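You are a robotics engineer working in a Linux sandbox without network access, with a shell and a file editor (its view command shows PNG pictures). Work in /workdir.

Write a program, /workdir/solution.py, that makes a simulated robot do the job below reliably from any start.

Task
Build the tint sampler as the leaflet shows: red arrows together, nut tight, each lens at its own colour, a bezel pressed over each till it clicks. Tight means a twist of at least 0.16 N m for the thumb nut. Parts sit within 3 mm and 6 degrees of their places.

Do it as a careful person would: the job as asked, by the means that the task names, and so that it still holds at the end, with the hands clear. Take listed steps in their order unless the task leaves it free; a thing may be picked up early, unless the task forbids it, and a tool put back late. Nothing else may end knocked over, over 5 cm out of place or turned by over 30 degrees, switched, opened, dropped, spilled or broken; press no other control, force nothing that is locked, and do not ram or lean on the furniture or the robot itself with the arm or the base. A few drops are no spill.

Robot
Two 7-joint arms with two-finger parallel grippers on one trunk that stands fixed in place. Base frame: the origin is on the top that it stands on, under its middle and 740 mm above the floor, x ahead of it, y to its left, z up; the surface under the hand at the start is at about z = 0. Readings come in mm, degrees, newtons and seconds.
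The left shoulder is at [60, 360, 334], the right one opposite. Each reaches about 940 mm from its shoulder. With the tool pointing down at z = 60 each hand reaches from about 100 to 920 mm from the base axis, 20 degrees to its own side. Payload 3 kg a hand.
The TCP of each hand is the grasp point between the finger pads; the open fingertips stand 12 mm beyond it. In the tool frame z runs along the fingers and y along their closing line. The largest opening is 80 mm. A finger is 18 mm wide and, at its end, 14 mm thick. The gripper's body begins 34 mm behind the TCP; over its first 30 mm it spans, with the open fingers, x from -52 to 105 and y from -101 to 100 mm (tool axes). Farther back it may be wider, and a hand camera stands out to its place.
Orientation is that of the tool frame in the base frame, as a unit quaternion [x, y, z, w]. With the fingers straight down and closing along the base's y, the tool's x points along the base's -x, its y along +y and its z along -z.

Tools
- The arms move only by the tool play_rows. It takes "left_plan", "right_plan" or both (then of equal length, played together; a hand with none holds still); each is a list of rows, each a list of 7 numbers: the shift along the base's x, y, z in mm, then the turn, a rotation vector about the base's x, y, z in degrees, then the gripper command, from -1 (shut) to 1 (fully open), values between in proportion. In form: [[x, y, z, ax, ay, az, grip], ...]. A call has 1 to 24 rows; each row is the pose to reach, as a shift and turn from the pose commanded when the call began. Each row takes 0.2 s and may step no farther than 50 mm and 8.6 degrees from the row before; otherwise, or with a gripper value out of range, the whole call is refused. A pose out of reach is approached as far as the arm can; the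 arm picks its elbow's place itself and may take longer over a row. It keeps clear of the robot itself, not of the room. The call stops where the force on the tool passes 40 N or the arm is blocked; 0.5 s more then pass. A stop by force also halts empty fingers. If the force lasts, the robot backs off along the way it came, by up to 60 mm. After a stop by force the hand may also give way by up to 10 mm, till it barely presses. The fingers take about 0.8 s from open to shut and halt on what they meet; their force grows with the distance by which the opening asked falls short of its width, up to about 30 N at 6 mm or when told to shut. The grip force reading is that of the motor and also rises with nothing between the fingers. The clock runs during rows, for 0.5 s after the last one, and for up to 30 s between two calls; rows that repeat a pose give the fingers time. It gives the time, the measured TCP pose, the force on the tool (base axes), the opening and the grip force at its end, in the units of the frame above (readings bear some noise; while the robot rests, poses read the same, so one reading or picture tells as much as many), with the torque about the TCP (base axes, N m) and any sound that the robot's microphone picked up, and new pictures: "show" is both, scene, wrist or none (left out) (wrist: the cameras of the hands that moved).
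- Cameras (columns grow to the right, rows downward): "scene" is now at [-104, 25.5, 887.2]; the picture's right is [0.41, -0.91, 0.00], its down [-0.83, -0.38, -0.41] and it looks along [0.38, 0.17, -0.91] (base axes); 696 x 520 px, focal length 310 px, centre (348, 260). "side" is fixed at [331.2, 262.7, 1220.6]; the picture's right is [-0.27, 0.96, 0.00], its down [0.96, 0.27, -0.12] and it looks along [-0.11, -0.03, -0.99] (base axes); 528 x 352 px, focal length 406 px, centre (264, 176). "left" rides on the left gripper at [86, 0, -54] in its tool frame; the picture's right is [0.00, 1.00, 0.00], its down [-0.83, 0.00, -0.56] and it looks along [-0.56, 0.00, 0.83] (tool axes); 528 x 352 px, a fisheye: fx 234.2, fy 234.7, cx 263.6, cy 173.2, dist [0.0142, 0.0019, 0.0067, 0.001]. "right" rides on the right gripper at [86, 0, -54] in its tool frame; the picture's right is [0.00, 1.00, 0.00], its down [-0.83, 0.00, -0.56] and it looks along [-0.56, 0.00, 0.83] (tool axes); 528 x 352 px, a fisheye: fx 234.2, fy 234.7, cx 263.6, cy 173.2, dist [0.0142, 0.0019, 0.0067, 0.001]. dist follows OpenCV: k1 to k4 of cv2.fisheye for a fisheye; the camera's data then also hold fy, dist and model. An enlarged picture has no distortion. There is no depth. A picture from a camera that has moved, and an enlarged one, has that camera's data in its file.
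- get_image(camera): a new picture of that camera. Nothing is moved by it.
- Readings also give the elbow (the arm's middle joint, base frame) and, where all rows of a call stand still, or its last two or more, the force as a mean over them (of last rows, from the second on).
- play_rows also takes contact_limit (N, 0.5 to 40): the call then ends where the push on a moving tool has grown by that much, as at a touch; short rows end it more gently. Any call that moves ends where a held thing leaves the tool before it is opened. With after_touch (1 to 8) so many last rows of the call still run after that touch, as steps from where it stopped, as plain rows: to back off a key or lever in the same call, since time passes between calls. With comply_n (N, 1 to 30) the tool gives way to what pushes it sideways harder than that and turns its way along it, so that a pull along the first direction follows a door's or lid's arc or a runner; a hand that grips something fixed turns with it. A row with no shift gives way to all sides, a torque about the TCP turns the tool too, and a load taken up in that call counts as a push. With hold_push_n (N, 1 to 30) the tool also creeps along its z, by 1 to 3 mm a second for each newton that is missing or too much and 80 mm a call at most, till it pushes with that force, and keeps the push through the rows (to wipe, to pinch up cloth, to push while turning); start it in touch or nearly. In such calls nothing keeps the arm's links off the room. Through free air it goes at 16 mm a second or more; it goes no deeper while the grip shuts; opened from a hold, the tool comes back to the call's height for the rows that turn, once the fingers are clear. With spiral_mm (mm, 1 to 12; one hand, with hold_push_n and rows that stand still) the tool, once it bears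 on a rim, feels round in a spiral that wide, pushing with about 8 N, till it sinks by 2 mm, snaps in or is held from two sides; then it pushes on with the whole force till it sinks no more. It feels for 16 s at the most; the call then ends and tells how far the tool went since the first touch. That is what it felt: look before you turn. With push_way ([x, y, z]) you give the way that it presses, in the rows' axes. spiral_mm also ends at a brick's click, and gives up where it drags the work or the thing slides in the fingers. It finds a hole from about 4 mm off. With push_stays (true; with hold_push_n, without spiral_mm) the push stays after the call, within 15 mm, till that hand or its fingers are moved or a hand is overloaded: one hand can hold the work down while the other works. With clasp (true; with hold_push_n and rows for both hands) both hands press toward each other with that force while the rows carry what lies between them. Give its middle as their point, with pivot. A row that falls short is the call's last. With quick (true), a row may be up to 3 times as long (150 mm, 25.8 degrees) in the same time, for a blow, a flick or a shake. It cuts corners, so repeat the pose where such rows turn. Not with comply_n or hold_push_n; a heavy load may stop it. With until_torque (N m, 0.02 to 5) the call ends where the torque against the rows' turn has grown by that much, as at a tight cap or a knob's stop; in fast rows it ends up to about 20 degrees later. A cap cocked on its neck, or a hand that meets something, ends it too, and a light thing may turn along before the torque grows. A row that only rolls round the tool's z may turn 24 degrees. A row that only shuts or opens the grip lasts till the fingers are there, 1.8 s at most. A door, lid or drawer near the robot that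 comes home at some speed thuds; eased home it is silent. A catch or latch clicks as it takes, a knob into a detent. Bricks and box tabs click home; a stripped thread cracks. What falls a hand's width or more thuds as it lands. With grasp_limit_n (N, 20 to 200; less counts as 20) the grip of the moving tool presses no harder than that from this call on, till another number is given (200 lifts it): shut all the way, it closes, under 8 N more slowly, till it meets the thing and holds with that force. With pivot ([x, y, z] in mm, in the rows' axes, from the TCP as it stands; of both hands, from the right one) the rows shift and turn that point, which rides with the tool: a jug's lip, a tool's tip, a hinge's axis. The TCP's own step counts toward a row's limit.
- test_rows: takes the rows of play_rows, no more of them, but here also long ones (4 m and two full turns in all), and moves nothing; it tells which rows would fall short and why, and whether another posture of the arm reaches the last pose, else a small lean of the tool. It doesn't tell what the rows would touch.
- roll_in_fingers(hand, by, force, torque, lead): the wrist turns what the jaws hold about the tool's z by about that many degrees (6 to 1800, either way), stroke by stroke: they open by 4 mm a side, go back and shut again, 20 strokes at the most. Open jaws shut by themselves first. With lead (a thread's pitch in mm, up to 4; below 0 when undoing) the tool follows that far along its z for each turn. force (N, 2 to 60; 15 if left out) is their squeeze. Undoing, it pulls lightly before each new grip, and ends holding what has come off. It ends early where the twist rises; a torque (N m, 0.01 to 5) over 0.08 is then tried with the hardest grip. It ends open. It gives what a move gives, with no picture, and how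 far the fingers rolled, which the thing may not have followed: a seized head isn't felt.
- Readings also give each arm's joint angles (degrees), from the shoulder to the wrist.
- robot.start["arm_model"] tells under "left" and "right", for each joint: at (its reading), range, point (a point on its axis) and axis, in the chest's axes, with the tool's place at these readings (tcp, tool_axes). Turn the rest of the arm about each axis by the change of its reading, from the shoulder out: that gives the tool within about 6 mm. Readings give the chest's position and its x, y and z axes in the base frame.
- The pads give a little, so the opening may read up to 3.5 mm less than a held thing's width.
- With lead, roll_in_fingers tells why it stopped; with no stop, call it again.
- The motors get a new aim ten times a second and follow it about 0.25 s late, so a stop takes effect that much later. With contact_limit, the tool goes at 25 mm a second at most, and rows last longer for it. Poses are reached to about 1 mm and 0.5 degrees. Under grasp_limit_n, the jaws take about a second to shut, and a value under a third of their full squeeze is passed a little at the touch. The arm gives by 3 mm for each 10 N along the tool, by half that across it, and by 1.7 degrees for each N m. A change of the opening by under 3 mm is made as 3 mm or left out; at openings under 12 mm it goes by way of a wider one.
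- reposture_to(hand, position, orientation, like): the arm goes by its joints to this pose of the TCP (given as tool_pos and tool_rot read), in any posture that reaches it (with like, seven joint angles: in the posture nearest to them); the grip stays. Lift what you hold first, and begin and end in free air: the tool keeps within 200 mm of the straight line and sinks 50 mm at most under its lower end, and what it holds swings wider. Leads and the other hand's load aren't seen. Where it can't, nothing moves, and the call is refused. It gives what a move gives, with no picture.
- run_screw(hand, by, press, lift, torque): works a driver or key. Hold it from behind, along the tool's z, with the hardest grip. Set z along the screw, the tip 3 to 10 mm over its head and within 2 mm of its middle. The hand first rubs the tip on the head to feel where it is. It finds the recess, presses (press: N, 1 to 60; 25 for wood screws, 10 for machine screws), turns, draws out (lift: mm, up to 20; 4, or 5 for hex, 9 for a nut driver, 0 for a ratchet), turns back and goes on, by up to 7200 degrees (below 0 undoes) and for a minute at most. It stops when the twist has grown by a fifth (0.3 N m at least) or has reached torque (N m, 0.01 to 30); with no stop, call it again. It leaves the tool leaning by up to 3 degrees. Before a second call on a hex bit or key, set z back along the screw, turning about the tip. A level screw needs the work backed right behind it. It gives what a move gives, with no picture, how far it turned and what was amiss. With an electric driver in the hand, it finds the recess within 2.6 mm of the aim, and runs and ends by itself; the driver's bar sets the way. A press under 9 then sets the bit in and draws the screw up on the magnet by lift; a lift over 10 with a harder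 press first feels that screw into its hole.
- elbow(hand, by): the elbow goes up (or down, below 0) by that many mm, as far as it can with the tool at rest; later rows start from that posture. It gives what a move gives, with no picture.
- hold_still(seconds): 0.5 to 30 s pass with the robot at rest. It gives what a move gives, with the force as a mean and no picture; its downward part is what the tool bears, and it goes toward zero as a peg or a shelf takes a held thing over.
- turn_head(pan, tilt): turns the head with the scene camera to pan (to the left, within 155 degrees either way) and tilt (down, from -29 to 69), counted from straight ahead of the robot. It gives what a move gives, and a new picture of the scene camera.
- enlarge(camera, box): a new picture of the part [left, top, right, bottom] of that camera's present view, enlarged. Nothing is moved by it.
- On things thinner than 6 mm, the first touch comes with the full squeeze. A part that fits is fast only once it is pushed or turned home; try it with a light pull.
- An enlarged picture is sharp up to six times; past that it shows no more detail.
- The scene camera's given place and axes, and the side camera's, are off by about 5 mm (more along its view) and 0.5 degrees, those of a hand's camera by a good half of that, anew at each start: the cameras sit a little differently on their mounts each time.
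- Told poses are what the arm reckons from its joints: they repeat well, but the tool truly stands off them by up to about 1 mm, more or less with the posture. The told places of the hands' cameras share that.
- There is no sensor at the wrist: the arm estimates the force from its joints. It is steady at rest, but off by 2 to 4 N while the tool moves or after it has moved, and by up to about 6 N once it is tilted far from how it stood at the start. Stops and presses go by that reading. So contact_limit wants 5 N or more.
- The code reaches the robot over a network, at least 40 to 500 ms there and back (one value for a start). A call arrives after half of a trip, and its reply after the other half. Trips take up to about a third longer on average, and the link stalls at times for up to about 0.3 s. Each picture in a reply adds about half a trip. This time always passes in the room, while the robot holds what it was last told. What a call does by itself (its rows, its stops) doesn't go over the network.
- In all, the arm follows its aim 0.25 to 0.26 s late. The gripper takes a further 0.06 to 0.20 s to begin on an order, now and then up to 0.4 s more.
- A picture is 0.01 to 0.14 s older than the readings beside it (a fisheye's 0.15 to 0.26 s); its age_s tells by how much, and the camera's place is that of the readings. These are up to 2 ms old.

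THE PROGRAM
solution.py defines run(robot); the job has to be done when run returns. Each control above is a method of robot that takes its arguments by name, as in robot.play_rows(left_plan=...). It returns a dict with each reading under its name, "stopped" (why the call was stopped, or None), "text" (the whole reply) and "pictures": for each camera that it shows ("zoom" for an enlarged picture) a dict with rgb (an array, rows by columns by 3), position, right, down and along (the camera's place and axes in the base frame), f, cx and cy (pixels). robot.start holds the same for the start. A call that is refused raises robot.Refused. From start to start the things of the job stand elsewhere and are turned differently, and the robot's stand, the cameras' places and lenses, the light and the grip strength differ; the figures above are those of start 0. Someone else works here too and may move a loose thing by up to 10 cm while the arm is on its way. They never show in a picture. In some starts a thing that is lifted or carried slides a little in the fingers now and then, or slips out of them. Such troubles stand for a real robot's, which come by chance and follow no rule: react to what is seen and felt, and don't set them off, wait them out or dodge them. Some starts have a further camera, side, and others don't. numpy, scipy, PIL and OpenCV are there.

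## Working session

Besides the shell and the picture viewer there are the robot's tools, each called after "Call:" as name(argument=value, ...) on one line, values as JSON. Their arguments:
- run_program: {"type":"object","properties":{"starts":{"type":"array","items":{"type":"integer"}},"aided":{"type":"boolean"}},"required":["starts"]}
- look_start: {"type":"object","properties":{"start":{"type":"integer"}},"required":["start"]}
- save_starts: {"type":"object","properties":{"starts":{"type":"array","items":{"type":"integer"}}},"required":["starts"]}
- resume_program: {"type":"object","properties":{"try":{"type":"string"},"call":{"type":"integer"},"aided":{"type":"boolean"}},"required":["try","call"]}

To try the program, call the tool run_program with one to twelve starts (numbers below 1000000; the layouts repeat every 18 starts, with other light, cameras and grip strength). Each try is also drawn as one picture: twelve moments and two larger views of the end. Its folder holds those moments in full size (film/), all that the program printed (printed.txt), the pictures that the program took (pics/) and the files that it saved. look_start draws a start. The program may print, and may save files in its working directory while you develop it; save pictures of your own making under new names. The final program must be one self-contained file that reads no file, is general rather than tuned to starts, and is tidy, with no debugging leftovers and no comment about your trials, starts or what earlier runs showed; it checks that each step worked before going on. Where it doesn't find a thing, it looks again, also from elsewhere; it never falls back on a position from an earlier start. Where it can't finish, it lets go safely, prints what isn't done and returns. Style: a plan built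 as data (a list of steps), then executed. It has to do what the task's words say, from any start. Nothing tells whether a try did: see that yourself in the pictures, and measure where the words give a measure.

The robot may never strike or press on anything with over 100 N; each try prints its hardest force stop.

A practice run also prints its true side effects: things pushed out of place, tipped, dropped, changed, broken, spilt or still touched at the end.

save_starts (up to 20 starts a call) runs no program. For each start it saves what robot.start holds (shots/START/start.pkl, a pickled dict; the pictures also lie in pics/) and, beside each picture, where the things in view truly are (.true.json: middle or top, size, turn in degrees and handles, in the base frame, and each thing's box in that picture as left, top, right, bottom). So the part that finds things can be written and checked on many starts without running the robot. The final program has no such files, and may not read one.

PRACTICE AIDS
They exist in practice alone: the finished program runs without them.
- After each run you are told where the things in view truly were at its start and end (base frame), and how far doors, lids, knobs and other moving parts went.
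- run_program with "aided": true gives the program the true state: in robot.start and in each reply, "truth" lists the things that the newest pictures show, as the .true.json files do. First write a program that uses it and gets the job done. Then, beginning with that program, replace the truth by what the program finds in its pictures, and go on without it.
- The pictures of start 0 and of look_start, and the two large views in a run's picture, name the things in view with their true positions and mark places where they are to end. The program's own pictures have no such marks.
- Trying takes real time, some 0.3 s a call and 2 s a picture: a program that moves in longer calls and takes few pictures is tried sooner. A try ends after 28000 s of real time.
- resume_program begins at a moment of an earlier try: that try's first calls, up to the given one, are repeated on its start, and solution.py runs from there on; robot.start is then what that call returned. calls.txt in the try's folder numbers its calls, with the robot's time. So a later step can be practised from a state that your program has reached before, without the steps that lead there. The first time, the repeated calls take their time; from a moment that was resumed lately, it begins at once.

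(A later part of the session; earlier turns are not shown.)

```bash
cd /workdir; ls; wc -l src/*; cat build.py; cat src/a_head.py src/e_arm.py
```

```text
__pycache__
bezels.json
build.py
dev.py
e1.py
e2.py
e3.py
e4.py
e5.py
ed.py
lay.py
m1.pkl
m1.py
m10.py
m11.py
m12.py
m13.py
m2.py
m3.py
m4.py
m5.py
m6.py
m7.py
m8.py
m9.py
meas.py
mont.py
o0.txt
o1.txt
pics
runs
selfc.py
shots
solution.py
src
src_041
start0
t1.py
t10.py
t11.py
t12.py
t13.py
t14.py
t15.py
t16.py
t17.py
t18.py
t19.py
t2.py
t20.py
t21.py
t22.py
t23.py
t24.py
t25.py
t26.py
t27.py
t28.py
t29.py
t3.py
t30.py
t31.py
t32.py
t33.py
t34.py
t35.py
t36.py
t37.py
t38.py
t39.py
t4.py
t40.py
t41.py
t42.py
t43.py
t44.py
t45.py
t46.py
t5.py
t6.py
t7.py
t8.py
t9.py
tr.sh
v
x1.py
x2.py
x3.py
x4.py
x5.py
x6.py
x7.py
x8.py
xcommon.py
xl.py
xres.py
   100 src/a_head.py
   181 src/b_view.py
   108 src/c_parts.py
   230 src/d_find.py
    98 src/e_arm.py
   198 src/f_hand.py
   202 src/g_room.py
   196 src/h_stock.py
   252 src/i_handle.py
   326 src/j_job.py
    53 src/z_debug.py
  1944 total
import glob,sys
files=sorted(glob.glob('/workdir/src/[a-y]_*.py'))
text=''.join(open(f).read().rstrip('\n')+'\n\n\n' for f in files).rstrip('\n')+'\n'
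if 'final' not in sys.argv: text+=open('/workdir/src/z_debug.py').read()
for extra in sys.argv[1:]:
    if extra.endswith('.py'): text+=open(extra).read()
open('/workdir/solution.py','w').write(text); compile(text,'solution.py','exec'); print(len(text.splitlines()),'lines')
"""Builds the tint sampler: wheel on the foot, thumb nut tight, eight lenses, eight bezels.

Lengths are in mm and angles in degrees, in the base frame unless a name says otherwise.
"""
from collections import namedtuple
from contextlib import suppress
from itertools import islice

import cv2
import numpy as np
from scipy.ndimage import distance_transform_edt, gaussian_filter1d, map_coordinates, maximum_filter
from scipy.optimize import linear_sum_assignment
from scipy.spatial.transform import Rotation

# ---------------------------------------------------------------- poses

UP = np.array([0.0, 0.0, 1.0])


def turn(vector):
    """The rotation matrix of a rotation vector."""
    return Rotation.from_rotvec(np.array(vector, float), degrees=True).as_matrix()


def turn_of(matrix):
    return Rotation.from_matrix(matrix).as_rotvec(degrees=True)


def heading(degrees):
    """Level unit vectors at these angles from the x axis."""
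    a = np.radians(degrees)
    return np.stack([np.cos(a), np.sin(a), np.zeros_like(a)], -1)


def bearing(vector):
    return np.degrees(np.arctan2(vector[..., 1], vector[..., 0]))


def wrap(degrees):
    return (degrees + 180.0) % 360.0 - 180.0


def apart(a, b=(0.0, 0.0)):
    """The level distance between points."""
    return np.linalg.norm(np.asarray(a)[..., :2] - np.asarray(b)[..., :2], axis=-1)


class Pose:
    """A frame: its origin p and its axes as the columns of R."""

    def __init__(self, p, R=np.eye(3)):
        self.p, self.R = np.array(p, float), np.array(R, float)

    def __matmul__(self, other):
        return Pose(self(other.p), self.R @ other.R)

    def __call__(self, points):
        return np.asarray(points, float) @ self.R.T + self.p

    def inverse(self):
        return Pose(-self.p @ self.R, self.R.T)

    def shifted(self, by):
        return Pose(self.p + by, self.R)

    def turned(self, by, about=None):
        about = self.p if about is None else about
        return Pose(about + turn(by) @ (self.p - about), turn(by) @ self.R)

    @property
    def yaw(self):
        return float(bearing(self.R[:, 0]))

    @property
    def tilt(self):
        return float(np.degrees(np.arccos(np.clip(self.R[2, 2], -1, 1))))


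def level(p, yaw=0.0):
    return Pose(p, turn(yaw * UP))


def tool_axes(yaws, lean=0.0):
    """The tool with its fingers down and its camera looking along a heading; it leans toward the camera."""
    return turn(np.multiply.outer(yaws, UP)) @ turn([0, -lean, 0]) @ np.diag([-1.0, 1.0, -1.0])


def unit(vectors):
    return vectors / (np.linalg.norm(vectors, axis=-1, keepdims=True) + 1e-12)


def dot(a, b):
    return (a * b).sum(-1, keepdims=True)


def grid(*axes):
    """Every combination of the values, one to a row."""
    return np.stack(np.meshgrid(*axes, indexing="ij"), -1).reshape(-1, len(axes)).astype(float)


# ---------------------------------------------------------------- the arms

TIP = 11.5  # from the grasp point to the fingertips
FULL_OPENING = 80.0
HOVER = 90.0  # the height of the grasp point from which a hand goes straight down
ROW_SHIFT, ROW_TURN, ROW_ROLL, ROWS = 40.0, 8.0, 23.0, 24
STRETCHED, FOLDED = 35.0, 172.0  # the elbow's readings at which the arm is nearly straight and nearly shut


def spin(axis, degrees):
    """Rotation matrices about one axis by each of the angles."""
    cross = np.cross(np.eye(3), axis)
    a = np.radians(degrees)[:, None, None]
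    return np.eye(3) + np.sin(a) * cross + (1 - np.cos(a)) * (cross @ cross)


def angle_between(a, b):
    return np.arccos(np.clip(unit(a) @ unit(b), -1, 1))


class Chain:
    """An arm's kinematics, for many postures at once.

    The wrist sits to one side of the tool's axis. Its swing round that axis, which is 0 with the wrist
    between the tool and the shoulder, picks one of the postures that reach a pose.
    """

    def __init__(self, model, chest):
        self.zero, self.range = np.array(model["at"]), np.array(model["range"])
        self.range[3] = STRETCHED, FOLDED
        self.points = chest(model["point"])
        self.axes = unit(np.array(model["axis"]) @ chest.R.T)
        self.tool = chest @ Pose(model["tcp"], Rotation.from_matrix(np.transpose(model["tool_axes"])).as_matrix())
        self.shoulder, _, upper_end, elbow, wrist = self.points[:5]
        down = self.tool.R[:, 2]
        self.drop = (self.tool.p - wrist) @ down
        aside = self.tool.p - wrist - self.drop * down
        self.offset = np.linalg.norm(aside)
        self.bones = np.linalg.norm([elbow - self.shoulder, wrist - elbow], axis=1)
        hinge = np.cross(upper_end - self.shoulder, elbow - upper_end)
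        senses = np.array([UP, hinge, upper_end - self.shoulder, hinge, wrist - elbow, np.cross(aside, down), down])
        self.directions = np.vstack([self.axes * np.sign(dot(self.axes, senses)), self.tool.R[:, 0]])
        self.bends = angle_between(self.directions[2], elbow - self.shoulder), \
            angle_between(self.directions[4], wrist - elbow)

    def forward(self, postures):
        """The joints' points and directions, and the tool's place and axes."""
        R, p = np.tile(np.eye(3), (len(postures), 1, 1)), np.zeros((len(postures), 3))
        points, directions = [], []
        for point, axis, direction, change in zip(self.points, self.axes, self.directions, (postures - self.zero).T):
            points.append(R @ point + p)
            directions.append(R @ direction)
            R = R @ spin(axis, change)
            p = points[-1] - R @ point
        return np.stack(points, 1), np.stack(directions, 1), R @ self.tool.p + p, R @ self.tool.R

    def solve(self, places, yaws, swings=0.0, flips=1.0, lean=0.0):
        """The postures that point the tool down, or at a lean, at these places; NaN where there is none.

        A flip of -1 gives the same place of the elbow with the shoulder turned the other way round.
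        """
        places, yaws, swings = np.broadcast_arrays(np.atleast_2d(places), np.c_[yaws], np.c_[swings])
        tool = tool_axes(yaws[:, 0], lean)
        down = tool[:, :, 2]
        flange = places - self.drop * down - self.shoulder
        across = (heading(bearing(flange) + swings[:, 0] + 90)[:, None] @ tool_axes(yaws[:, 0]) @ tool.transpose(0, 2, 1))[:, 0]
        span = flange - self.offset * np.cross(down, across)
        length, along = np.linalg.norm(span, axis=1, keepdims=True), unit(span)
        upper, lower = self.bones
        with np.errstate(invalid="ignore", divide="ignore"):
            rise = np.arccos((upper ** 2 + length ** 2 - lower ** 2) / (2 * upper * length)) + self.bends[0]
            fall = np.arccos((lower ** 2 + length ** 2 - upper ** 2) / (2 * lower * length)) + self.bends[1]
            side = unit(across - dot(across, along) * along)
            out = dot(along, across) / np.tan(fall) / dot(side, across)
            top = np.cross(along, side)
            elbow = out * side + np.sqrt(1 - out ** 2) * top * np.sign(top[:, 2:])
        upper_arm, hinge = np.cos(rise) * along + np.sin(rise) * elbow, np.cross(elbow, along)
        pitch = unit(np.cross(UP, upper_arm))
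        wanted = [pitch * np.sign(dot(pitch, hinge)) * np.c_[flips], upper_arm, hinge,
                  np.cos(fall) * along - np.sin(fall) * elbow, across, down, tool[:, :, 0]]
        R, changes = np.tile(np.eye(3), (len(places), 1, 1)), []
        for axis, direction, want in zip(self.axes, self.directions[1:], wanted):
            have = R @ direction
            changes.append(np.degrees(np.arctan2(dot(R @ axis, np.cross(have, want)), dot(have, want)))[:, 0])
            R = R @ spin(axis, changes[-1])
        middle = self.range.mean(1)
        return middle + wrap(self.zero + np.transpose(changes) - middle)

    def slack(self, postures):
        """How far the tightest joint is from its end; joints that turn far in a short move count for less.

        With the elbow out to one side, the forearm meets the shoulder before the elbow is shut.
        """
        above, below = postures - self.range[:, 0], self.range[:, 1] - postures
        below[:, 3] = 2 * (below[:, 3] - 7 * np.sin(np.radians(postures[:, 2])) ** 4)
        return np.nan_to_num(np.minimum(above, below) / [5, 2, 5, 1, 2, 1, 2], nan=-90.0).min(1)
```

```bash
cd /workdir; cat src/f_hand.py src/g_room.py
```

```text
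# ---------------------------------------------------------------- the hands

MOUNT = Pose([86.2, 0.0, -53.8], turn([0, -34.22, 0]) @ [[0, -1, 0], [1, 0, 0], [0, 0, 1]])
SHUT = 0.0
# A parked arm points outward, with its shoulder's housing turned out of the other hand's way.
BERTH = np.array([-135.0, 14.0, 48.0, 106.0, -11.0, 64.0, -84.0])


class Setback(Exception):
    """Something went wrong that another try may mend."""


class Refusal(Setback):
    """The robot would not do a call; nothing has moved."""


class Link:
    """The robot, with its newest readings and the number of snaps that it has heard."""

    def __init__(self, robot):
        self.robot, self.readings, self.snaps = robot, robot.start, 0

    def __call__(self, control, **arguments):
        try:
            reply = getattr(self.robot, control)(**arguments)
        except self.robot.Refused as refusal:
            raise Refusal(f"{control} was refused: {refusal}") from None
        if "left_tool_pos" in reply:
            self.readings = reply
        self.snaps += "snap" in str(reply.get("heard"))
        return reply

    def enlarged(self, name, whole, pixels):
        """An enlarged view of the square round these pixels of a camera's whole view."""
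        low, high = np.clip(pixels.min(0), 0, whole.size), np.clip(pixels.max(0), 0, whole.size)
        half = np.clip((high - low).max() / 2, whole.size[0] / 12, whole.size[1] / 2)
        middle = np.clip((low + high) / 2, half, whole.size - half)
        box = [int(round(edge)) for edge in (*(middle - half), *(middle + half))]
        return View(self("enlarge", camera=name, box=box)["pictures"]["zoom"], whole.camera)


def pad_shape(width):
    """The borders of the black finger pads, in the tool frame."""
    borders = [([8.64, 9.33, -6.0], [8.64, 9.33, 7.5]), ([7.0, 8.25, -6.55], [-7.5, 8.25, -6.55]),
               ([8.64, 2.5, 8.5], [8.64, 7.5, 8.5]), ([-8.64, 2.5, -6.55], [-8.64, 7.5, -6.55])]
    edges = [line(*(np.add(ends, [0, width / 2, 0]) * [1, side, 1])) for ends in borders for side in (-1, 1)]
    return Shape(joined(edges), [], width / 2, 0.0)


class Hand:
    """One arm with its gripper and camera. Its aim is the pose that the tool would take in free air."""

    def __init__(self, link, side):
        start = link.robot.start
        self.link, self.side, self.lens = link, side, start["pictures"][side]
        self.chain = Chain(start["arm_model"][side], Pose(start["chest position"], np.transpose(start["chest axes"])))
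        self.outward = np.sign(self.chain.shoulder[1])
        self.berth = self.chain.forward(BERTH[None])[2][0]
        self.mount, self.aim, self.opening = MOUNT, self.pose, FULL_OPENING
        self.load = self.hold = None  # the thing in the fingers, and its pose in the tool frame

    def reading(self, name):
        return np.array(self.link.readings[f"{self.side}_{name}"], float)

    @property
    def pose(self):
        return Pose(self.reading("tool_pos"), Rotation.from_quat(self.reading("tool_rot")).as_matrix())

    @property
    def yaw(self):
        return float(bearing(self.pose.R[:, 1])) - 90

    @property
    def lean(self):
        return -5 * round(np.degrees(np.arcsin(np.clip(self.pose.R[2, 0], -1, 1))) / 5)

    @property
    def posture(self):
        return self.reading("joint angles")

    @property
    def width(self):
        return float(self.reading("width"))

    @property
    def parked(self):
        return apart(self.pose.p, self.berth) < 20

    def at(self, place):
        """The tool at a place, turned as it is now."""
        return Pose(place, tool_axes(self.yaw, self.lean))

    def play(self, poses, **options):
        """Plays one row for each pose."""
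        grip = 2 * self.opening / FULL_OPENING - 1
        rows = [[*(pose.p - self.aim.p), *turn_of(pose.R @ self.aim.R.T), grip] for pose in poses]
        reply = self.link("play_rows", **{f"{self.side}_plan": np.round(rows, 3).tolist()}, **options)
        self.aim = self.pose if reply["stopped"] else poses[-1]
        return reply

    def follow(self, poses, **options):
        """Plays any number of poses, and returns why it was stopped, if it was."""
        stops = (self.play(poses[first:first + ROWS], **options)["stopped"] for first in range(0, len(poses), ROWS))
        return next(filter(None, stops), None)

    def way(self, goal, step=ROW_SHIFT):
        """Poses along the straight way to the goal."""
        start = self.aim
        shift, spin_by = goal.p - start.p, turn_of(goal.R @ start.R.T)
        count = int(max(np.linalg.norm(shift) / step, np.linalg.norm(spin_by) / ROW_TURN)) + 1
        return [start.turned(spin_by * share).shifted(shift * share) for share in np.arange(1, count + 1) / count]

    def move(self, goal, **options):
        """Goes straight to a pose in free air."""
        for _ in range(3):
            stopped = self.follow(self.way(goal) + [goal], **options)
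            if stopped:
                raise Setback(f"the {self.side} hand stopped: {stopped}")
            self.aim = self.pose
            if np.linalg.norm(self.aim.p - goal.p) < 1.0:
                return
        if np.linalg.norm(self.aim.p - goal.p) > 3.0:
            raise Setback(f"the {self.side} hand fell short of its goal")

    def lower(self, goal, feel=25.0):
        """Goes down to a pose, feeling its way over the last stretch; False if it met something."""
        feel += 20.0 * bool(self.lean)
        if self.aim.p[2] > goal.p[2] + feel + 3:
            self.move(goal.shifted(feel * UP))
        return not self.follow(self.way(goal, 2.5) + [goal], contact_limit=7)

    def rise(self, height=HOVER):
        if self.pose.p[2] < height - 3:
            self.move(Pose([*self.pose.p[:2], height], self.pose.R))

    def rock_down(self, goal, high, low):
        """Goes from one height over a pose to another, rocking so that a held part finds its way in.

        Returns how far above the pose the tool ends.
        """
        rocks = 4.0 * np.sin(0.4 * np.pi * np.arange(21)) * (0.6 if self.load.kind == "wheel" else 1.0)
        rows = [goal.turned(rock * UP).shifted(z * UP) for rock, z in zip(rocks, np.linspace(high, low, len(rocks)))]
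        self.play(rows, contact_limit=16)
        return self.pose.p[2] - goal.p[2]

    def screw(self, angle, pitch=PITCH, step=ROW_ROLL, **options):
        """Turns clockwise, and sinks as a thread of this pitch does."""
        turns = np.linspace(0, angle, int(angle / step) + 2)[1:]
        return self.play([self.aim.turned(-by * UP).shifted(-pitch * by / 360 * UP) for by in turns], **options)

    def grip(self, opening):
        if opening != self.opening:
            self.opening = opening
            self.play([self.aim])

    def take_posture(self, posture, splits=3):
        """Goes by the joints to a posture; in shorter legs if the robot refuses the whole way."""
        points, _, place, axes = self.chain.forward(posture[None])
        try:
            reply = self.link("reposture_to", hand=self.side, position=place[0].tolist(), like=posture.tolist(),
                              orientation=Rotation.from_matrix(axes[0]).as_quat().tolist())
        except Refusal:
            if not splits:
                raise
            self.take_posture((self.posture + posture) / 2, splits - 1)
            return self.take_posture(posture, splits - 1)
        self.aim = self.pose
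        if reply["stopped"] or np.linalg.norm(self.reading("elbow") - points[0, 3]) > 60:
            raise Setback(f"the {self.side} arm did not reach its posture: {reply['stopped']}")

    def look(self, points=None):
        """The camera's view, enlarged round the points if there are any, with the hand masked."""
        tool = self.pose
        if points is None:
            view = View(self.link("get_image", camera=self.side)["pictures"][self.side], tool @ self.mount)
        else:
            whole = View(self.lens, tool @ self.mount)
            view = self.link.enlarged(self.side, whole, whole.project(points))
        for side in (-1, 1):
            outward = np.array([1, side, 1])
            pad = grid([-9.5, 9.5], self.width / 2 + np.array([-0.5, 15.0]), [-7.0, 10.0])
            root = grid([-12.0, 12.0], self.width / 2 + np.array([10.0, 30.0]), [-36.0])
            view.hide(tool(pad * outward))
            view.hide(tool(np.vstack([pad[pad[:, 2] < 0], root]) * outward))
        for y in range(-120, 120, 20):
            view.hide(tool(grid([-25.0, 25.0], [y, y + 20], [-32.0, -60.0])))
        return view

    def calibrate(self):
        """Finds where the camera truly sits from its picture of the open fingers."""
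        shape, whole = pad_shape(self.width), View(self.lens, MOUNT)
        view = self.link.enlarged(self.side, whole, whole.project(1.2 * shape.outline.points))
        fit = view.locate(shape, Pose([0, 0, 0]), np.array([3.0, 3.0, 3.0, 0.05, 0.05, 0.05]))
        if fit.support > 0.6:
            self.mount = fit.pose.inverse() @ MOUNT
        return fit.support > 0.6


# ---------------------------------------------------------------- keeping clear

ALL_YAWS = np.arange(0.0, 360.0, 15.0)
SWINGS = [-150, -135, -120, -45, -30, 0, 30, 45, 120, 135, 150]
LEANS = (15, 20)  # so far the tool may lean to reach a part that lies close to a pedestal
BINS, BINS_TOP, WALL = 110.0, 220.0, 200.0  # the bins and the bench's back wall begin so far behind the leaflet
LOWEST_WRIST = 115.0
SHYNESS = 45.0  # the robot refuses to bring one arm nearer than this to the other
# The head's mast and an arm's pedestal as posts: x, y, radius, top. The pedestal includes the robot's own margin.
MAST = [(0, 0, 55, 105), (38, 0, 34, 105), (-10, 0, 32, 300), (-50, 0, 50, 900)]
PEDESTAL = np.array([(-60, 0, 96, 125), (-80, 0, 85, 140), (0, 0, 98, 334)])
# The gripper, its camera and the wrist as balls in the tool frame: x, y, z, radius.
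GRIPPER = np.vstack([grid([-18, 22], [-89, -45, 0, 45, 89], [-46, -85], [13]), grid([0], [0], [-135, -200, -255], [48]),
                     [[-36, 0, -56, 17], [36, 0, -56, 22], [62, 0, -56, 20], [86, 0, -58, 24]]])
FINGER = np.vstack([grid([-5, 5], [4, 10], [7.5], [4.5]), [[0, 8, -6, 11], [0, 17, -24, 14]]])

Stance = namedtuple("Stance", "merit posture hand")


def best_of(options):
    return max(options, key=lambda option: option[0])


def tool_balls(opening, load=None, hold=None):
    """Balls round the hand and what it holds, in the tool frame."""
    finger = FINGER + [0, opening / 2, 0, 0]
    balls = [GRIPPER, finger, finger * [1, -1, 1, 1]]
    if load:
        rim = (SHAPES[load].radius - 5) * heading(np.arange(0, 360, 15 if load == "wheel" else 60)) + 5 * UP
        balls.append(np.column_stack([hold(rim), np.full(len(rim), 5.0)]))
    return np.vstack(balls)


def arm_balls(chain, postures, tool):
    """Balls round an arm, as centres and radii: one set for the upper arm and one for all beyond the elbow."""
    points, directions, place, axes = chain.forward(postures)
    shoulder, upper_end, elbow, wrist = (points[:, joint] for joint in (0, 2, 3, 4))
    upper = [shoulder + share * (upper_end - shoulder) for share in (0.3, 0.55, 0.8)]
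    upper += [joint + side * 62 * directions[:, k] for joint, k in ((shoulder, 1), (elbow, 3)) for side in (-1, 1)]
    fore = [wrist - back * directions[:, 4] for back in (0, 80, 160, 240)]
    fore += [wrist + side * 45 * directions[:, 5] for side in (-1, 1)]
    hand = tool[:, :3] @ axes.transpose(0, 2, 1) + place[:, None]
    return (np.stack(upper, 1), np.full(len(upper), 60.0)), \
        (np.concatenate([np.stack(fore, 1), hand], 1), np.concatenate([np.full(len(fore), 50.0), tool[:, 3]]))


def gap(these, those):
    """The least distance between two sets of balls, for each posture."""
    return (np.linalg.norm(these[0][:, :, None] - those[0][:, None], axis=-1) - these[1][:, None] - those[1]).min((1, 2))


class Room:
    """What stands on the table, and postures and routes that keep the arms clear of it."""

    def __init__(self, hands):
        self.hands, self.things, self.leaflet = hands, [], None
        self.failures = []  # the postures at both ends of each move that an arm did not make
        self.snags = []  # places where a finger met something unseen
        self.whim, self.chance = 0.0, np.random.default_rng(0)  # after setbacks, a whim varies the stances and the margins

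    def other(self, hand):
        return next(other for other in self.hands if other is not hand)

    def posts(self):
        """Upright cylinders round all that is in the way: x, y, radius, top."""
        held = [hand.load for hand in self.hands]
        table = (0, 0, 5000, 0 if self.leaflet else LEAFLET_HEIGHT)
        standing = [post for thing in self.things if thing.pose and thing not in held for post in thing.posts]
        pedestals = [post + [*hand.chain.shoulder[:2], -20 * self.whim, 0] for hand in self.hands for post in PEDESTAL]
        return np.array([table, *MAST, *pedestals, *self.snags, *standing], float)

    def clearance(self, hand, postures, tool, posts):
        """How far the arm keeps from everything, for each posture."""
        upper, outer = arm_balls(hand.chain, postures, tool)
        centres, radii = outer
        aside = apart(centres[:, :, None], posts) - posts[:, 2]
        above = centres[:, :, None, 2] - posts[:, 3]
        distance = np.where((aside > 0) & (above > 0), np.hypot(aside, above), np.maximum(aside, above)).min(2)
        if self.leaflet:
            x, y, z = np.moveaxis(self.leaflet.inverse()(centres), -1, 0)
            face = (z * LEAFLET_DEPTH - x * LEAFLET_HEIGHT) / np.hypot(LEAFLET_DEPTH, LEAFLET_HEIGHT)
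            outside = np.max([face, -x, np.abs(y) - LEAFLET_WIDTH / 2, z - LEAFLET_HEIGHT], 0)
            rear = self.leaflet.p[0] + np.where((y > 0) & (z < BINS_TOP), BINS, WALL)
            distance = np.min([distance, outside - 8, rear - centres[..., 0]], 0)
        own = upper[0][:, :5], upper[1][:5]
        parked = arm_balls(self.other(hand).chain, BERTH[None], GRIPPER)[0]
        return np.min([(distance - radii).min(1), gap(outer, own), gap(outer, parked) - SHYNESS], 0)

    def failed(self, hand, goals, start=None):
        """How often an arm has failed to get to postures like these, or to get there from one like the start."""
        def like(these, that):
            return np.abs(these - that)[..., :6].max(-1) < 10

        return sum(like(goals, b) * (start is None or like(start, a)) for who, a, b in self.failures if who is hand)

    def merits(self, hand, place, opening, yaws, lean=0.0):
        """For each yaw and each way to hold the arm, the posture over a place and its merit for going down there.

        The merit grows with the slack of the joints and with the clearance, and is negative where there is none.
        """
        posts, tool = self.posts(), tool_balls(opening)
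        posts = posts[(apart(posts, place) > posts[:, 2]) & (apart(posts, place) < posts[:, 2] + 330)]
        yaw, swing, flip = grid(yaws, SWINGS, [1, -1]).T
        high, low = (hand.chain.solve([*place[:2], z], yaw, swing, flip, lean) for z in (max(HOVER, place[2]), place[2]))
        slack = np.minimum(hand.chain.slack(high), hand.chain.slack(low))
        merit = np.full(len(yaw), -100.0)
        fit = (slack > (2.0 if lean else 3.5)) & (hand.chain.forward(low)[0][:, 4, 2] > LOWEST_WRIST)
        if fit.any():
            clear = np.minimum(*(self.clearance(hand, postures[fit], tool, posts) for postures in (high, low)))
            ease = np.minimum(slack[fit], 15) + 0.3 * np.minimum(clear, 30) + np.minimum(clear, 8)
            ease -= 0.3 * np.abs(swing[fit]) ** 0.5 + 2.0 * (flip[fit] < 0)
            ease *= 1 - self.whim * self.chance.random(fit.sum())
            merit[fit] = np.where(clear > 1, np.maximum(ease, 0.1) * 0.2 ** self.failed(hand, high[fit]), clear - 2)
        merit -= 3e-4 * np.nan_to_num(np.abs(high - hand.posture).max(1)) * merit.clip(0)
        return merit.reshape(len(yaws), -1), high.reshape(len(yaws), -1, 7)

    def stances(self, hand, place, opening, yaws=ALL_YAWS, lean=0.0):
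        """The best stance over a place for each yaw."""
        merits, postures = self.merits(hand, place, opening, yaws, lean)
        return [Stance(merits[k, best], postures[k, best], hand) for k, best in enumerate(merits.argmax(1))]

    def stance(self, hands, place, opening, yaws=ALL_YAWS, lean=0.0):
        """The best stance of these hands over a place; an arm that is out already is preferred."""
        options = [best_of(self.stances(hand, place, opening, yaws, lean)) for hand in hands]
        return max(options, key=lambda stance: stance.merit * (1 if stance.hand.parked else 2))

    def swivel(self, hand, place, opening):
        """The stance over a place from which the hand can turn clockwise for long, and that angle."""
        merits, postures = self.merits(hand, place, opening, ALL_YAWS)
        ahead = np.minimum.accumulate([np.roll(merits, k, 0) for k in range(len(ALL_YAWS) - 1)])
        scores = ahead * np.linspace(0, 1, len(ahead))[:, None, None]
        steps, *start = np.unravel_index(scores.argmax(), scores.shape)
        return Stance(scores.max(), postures[tuple(start)], hand), ALL_YAWS[steps]

    def route(self, hand, goal, margin):
        """Postures up to the goal, between which the arm can go straight by its joints; None if there are none."""
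        chain, start, posts = hand.chain, hand.posture, self.posts()
        tool = tool_balls(hand.width, hand.load and hand.load.kind, hand.hold)
        at_ends = self.clearance(hand, np.array([start, goal]), tool, posts)

        def free(a, b):
            shares = np.linspace(0, 1, 4 + int(np.abs(b - a).max() / 4))[:, None]
            postures = a + shares * (b - a)
            places = chain.forward(postures)[2]
            strays = np.linalg.norm(places - places[0] - shares * (places[-1] - places[0]), axis=1).max()
            if strays > 160 or places[:, 2].min() < min(places[0, 2], places[-1, 2]) - 35 or self.failed(hand, b, a):
                return False
            from_ends = np.abs(postures[:, None] - [start, goal]).max(2)
            needed = np.minimum((at_ends - 4 + 0.02 * margin * from_ends).min(1), margin)
            return (self.clearance(hand, postures, tool, posts) > needed).all()

        def cost(*postures):
            """A short way is best, and a low one with a load."""
            height = chain.forward(np.array(postures))[2][:, 2].max() if hand.load else 0.0
            return np.linalg.norm(np.diff(postures, axis=0), axis=1).sum() + 0.7 * height

        if free(start, goal):
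            return [goal]
        ends = chain.forward(np.array([start, goal]))[2] - chain.shoulder
        reaches = [min(*apart(ends), 230), 260, 340, 420, 560]
        share, reach, height, swing = grid(np.linspace(0, 1, 5), reaches, [130, 200, 320], SWINGS).T
        places = reach[:, None] * heading(np.interp(share, [0, 1], bearing(ends))) + chain.shoulder * [1, 1, 0]
        vias = chain.solve(places + height[:, None] * UP, 0.0, swing)
        vias[:, 6] = np.interp(share, [0, 1], [start[6], goal[6]])
        vias = vias[(chain.slack(vias) > 3.5) & (self.failed(hand, vias) == 0)]
        vias = sorted(vias[self.clearance(hand, vias, tool, posts) > margin], key=lambda via: cost(start, via, goal))
        firsts, lasts = [], []
        for via in vias:
            first, last = free(start, via), free(via, goal)
            if first and last:
                return [via, goal]
            firsts += [via] * int(first)
            lasts += [via] * int(last)
        pairs = sorted(((a, b) for a in firsts[:40] for b in lasts[:40]), key=lambda pair: cost(start, *pair, goal))
        return next(([a, b, goal] for a, b in pairs if free(a, b)), None)

    def go(self, hand, goal):
        """Takes an arm to a posture. A move that fails is kept in mind, and avoided from then on."""
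        if np.abs(goal - hand.posture).max() < 0.5:
            return
        route = self.route(hand, goal, 25.0) or self.route(hand, goal, 10.0)
        for posture in route or [goal]:
            self.failures.append((hand, hand.posture, posture))
            if not route:
                raise Setback(f"there is no clear route for the {hand.side} arm")
            hand.take_posture(posture)
            self.failures.pop()

    def park(self, hand):
        """Puts an arm away at its own side."""
        if not hand.parked:
            self.go(hand, BERTH)

    def travel(self, stance):
        """Takes one arm to a stance, with the other one out of the way."""
        if stance.merit <= 0:
            raise Setback(f"the {stance.hand.side} hand has no room there")
        self.park(self.other(stance.hand))
        self.go(stance.hand, stance.posture)
        return stance.hand
```

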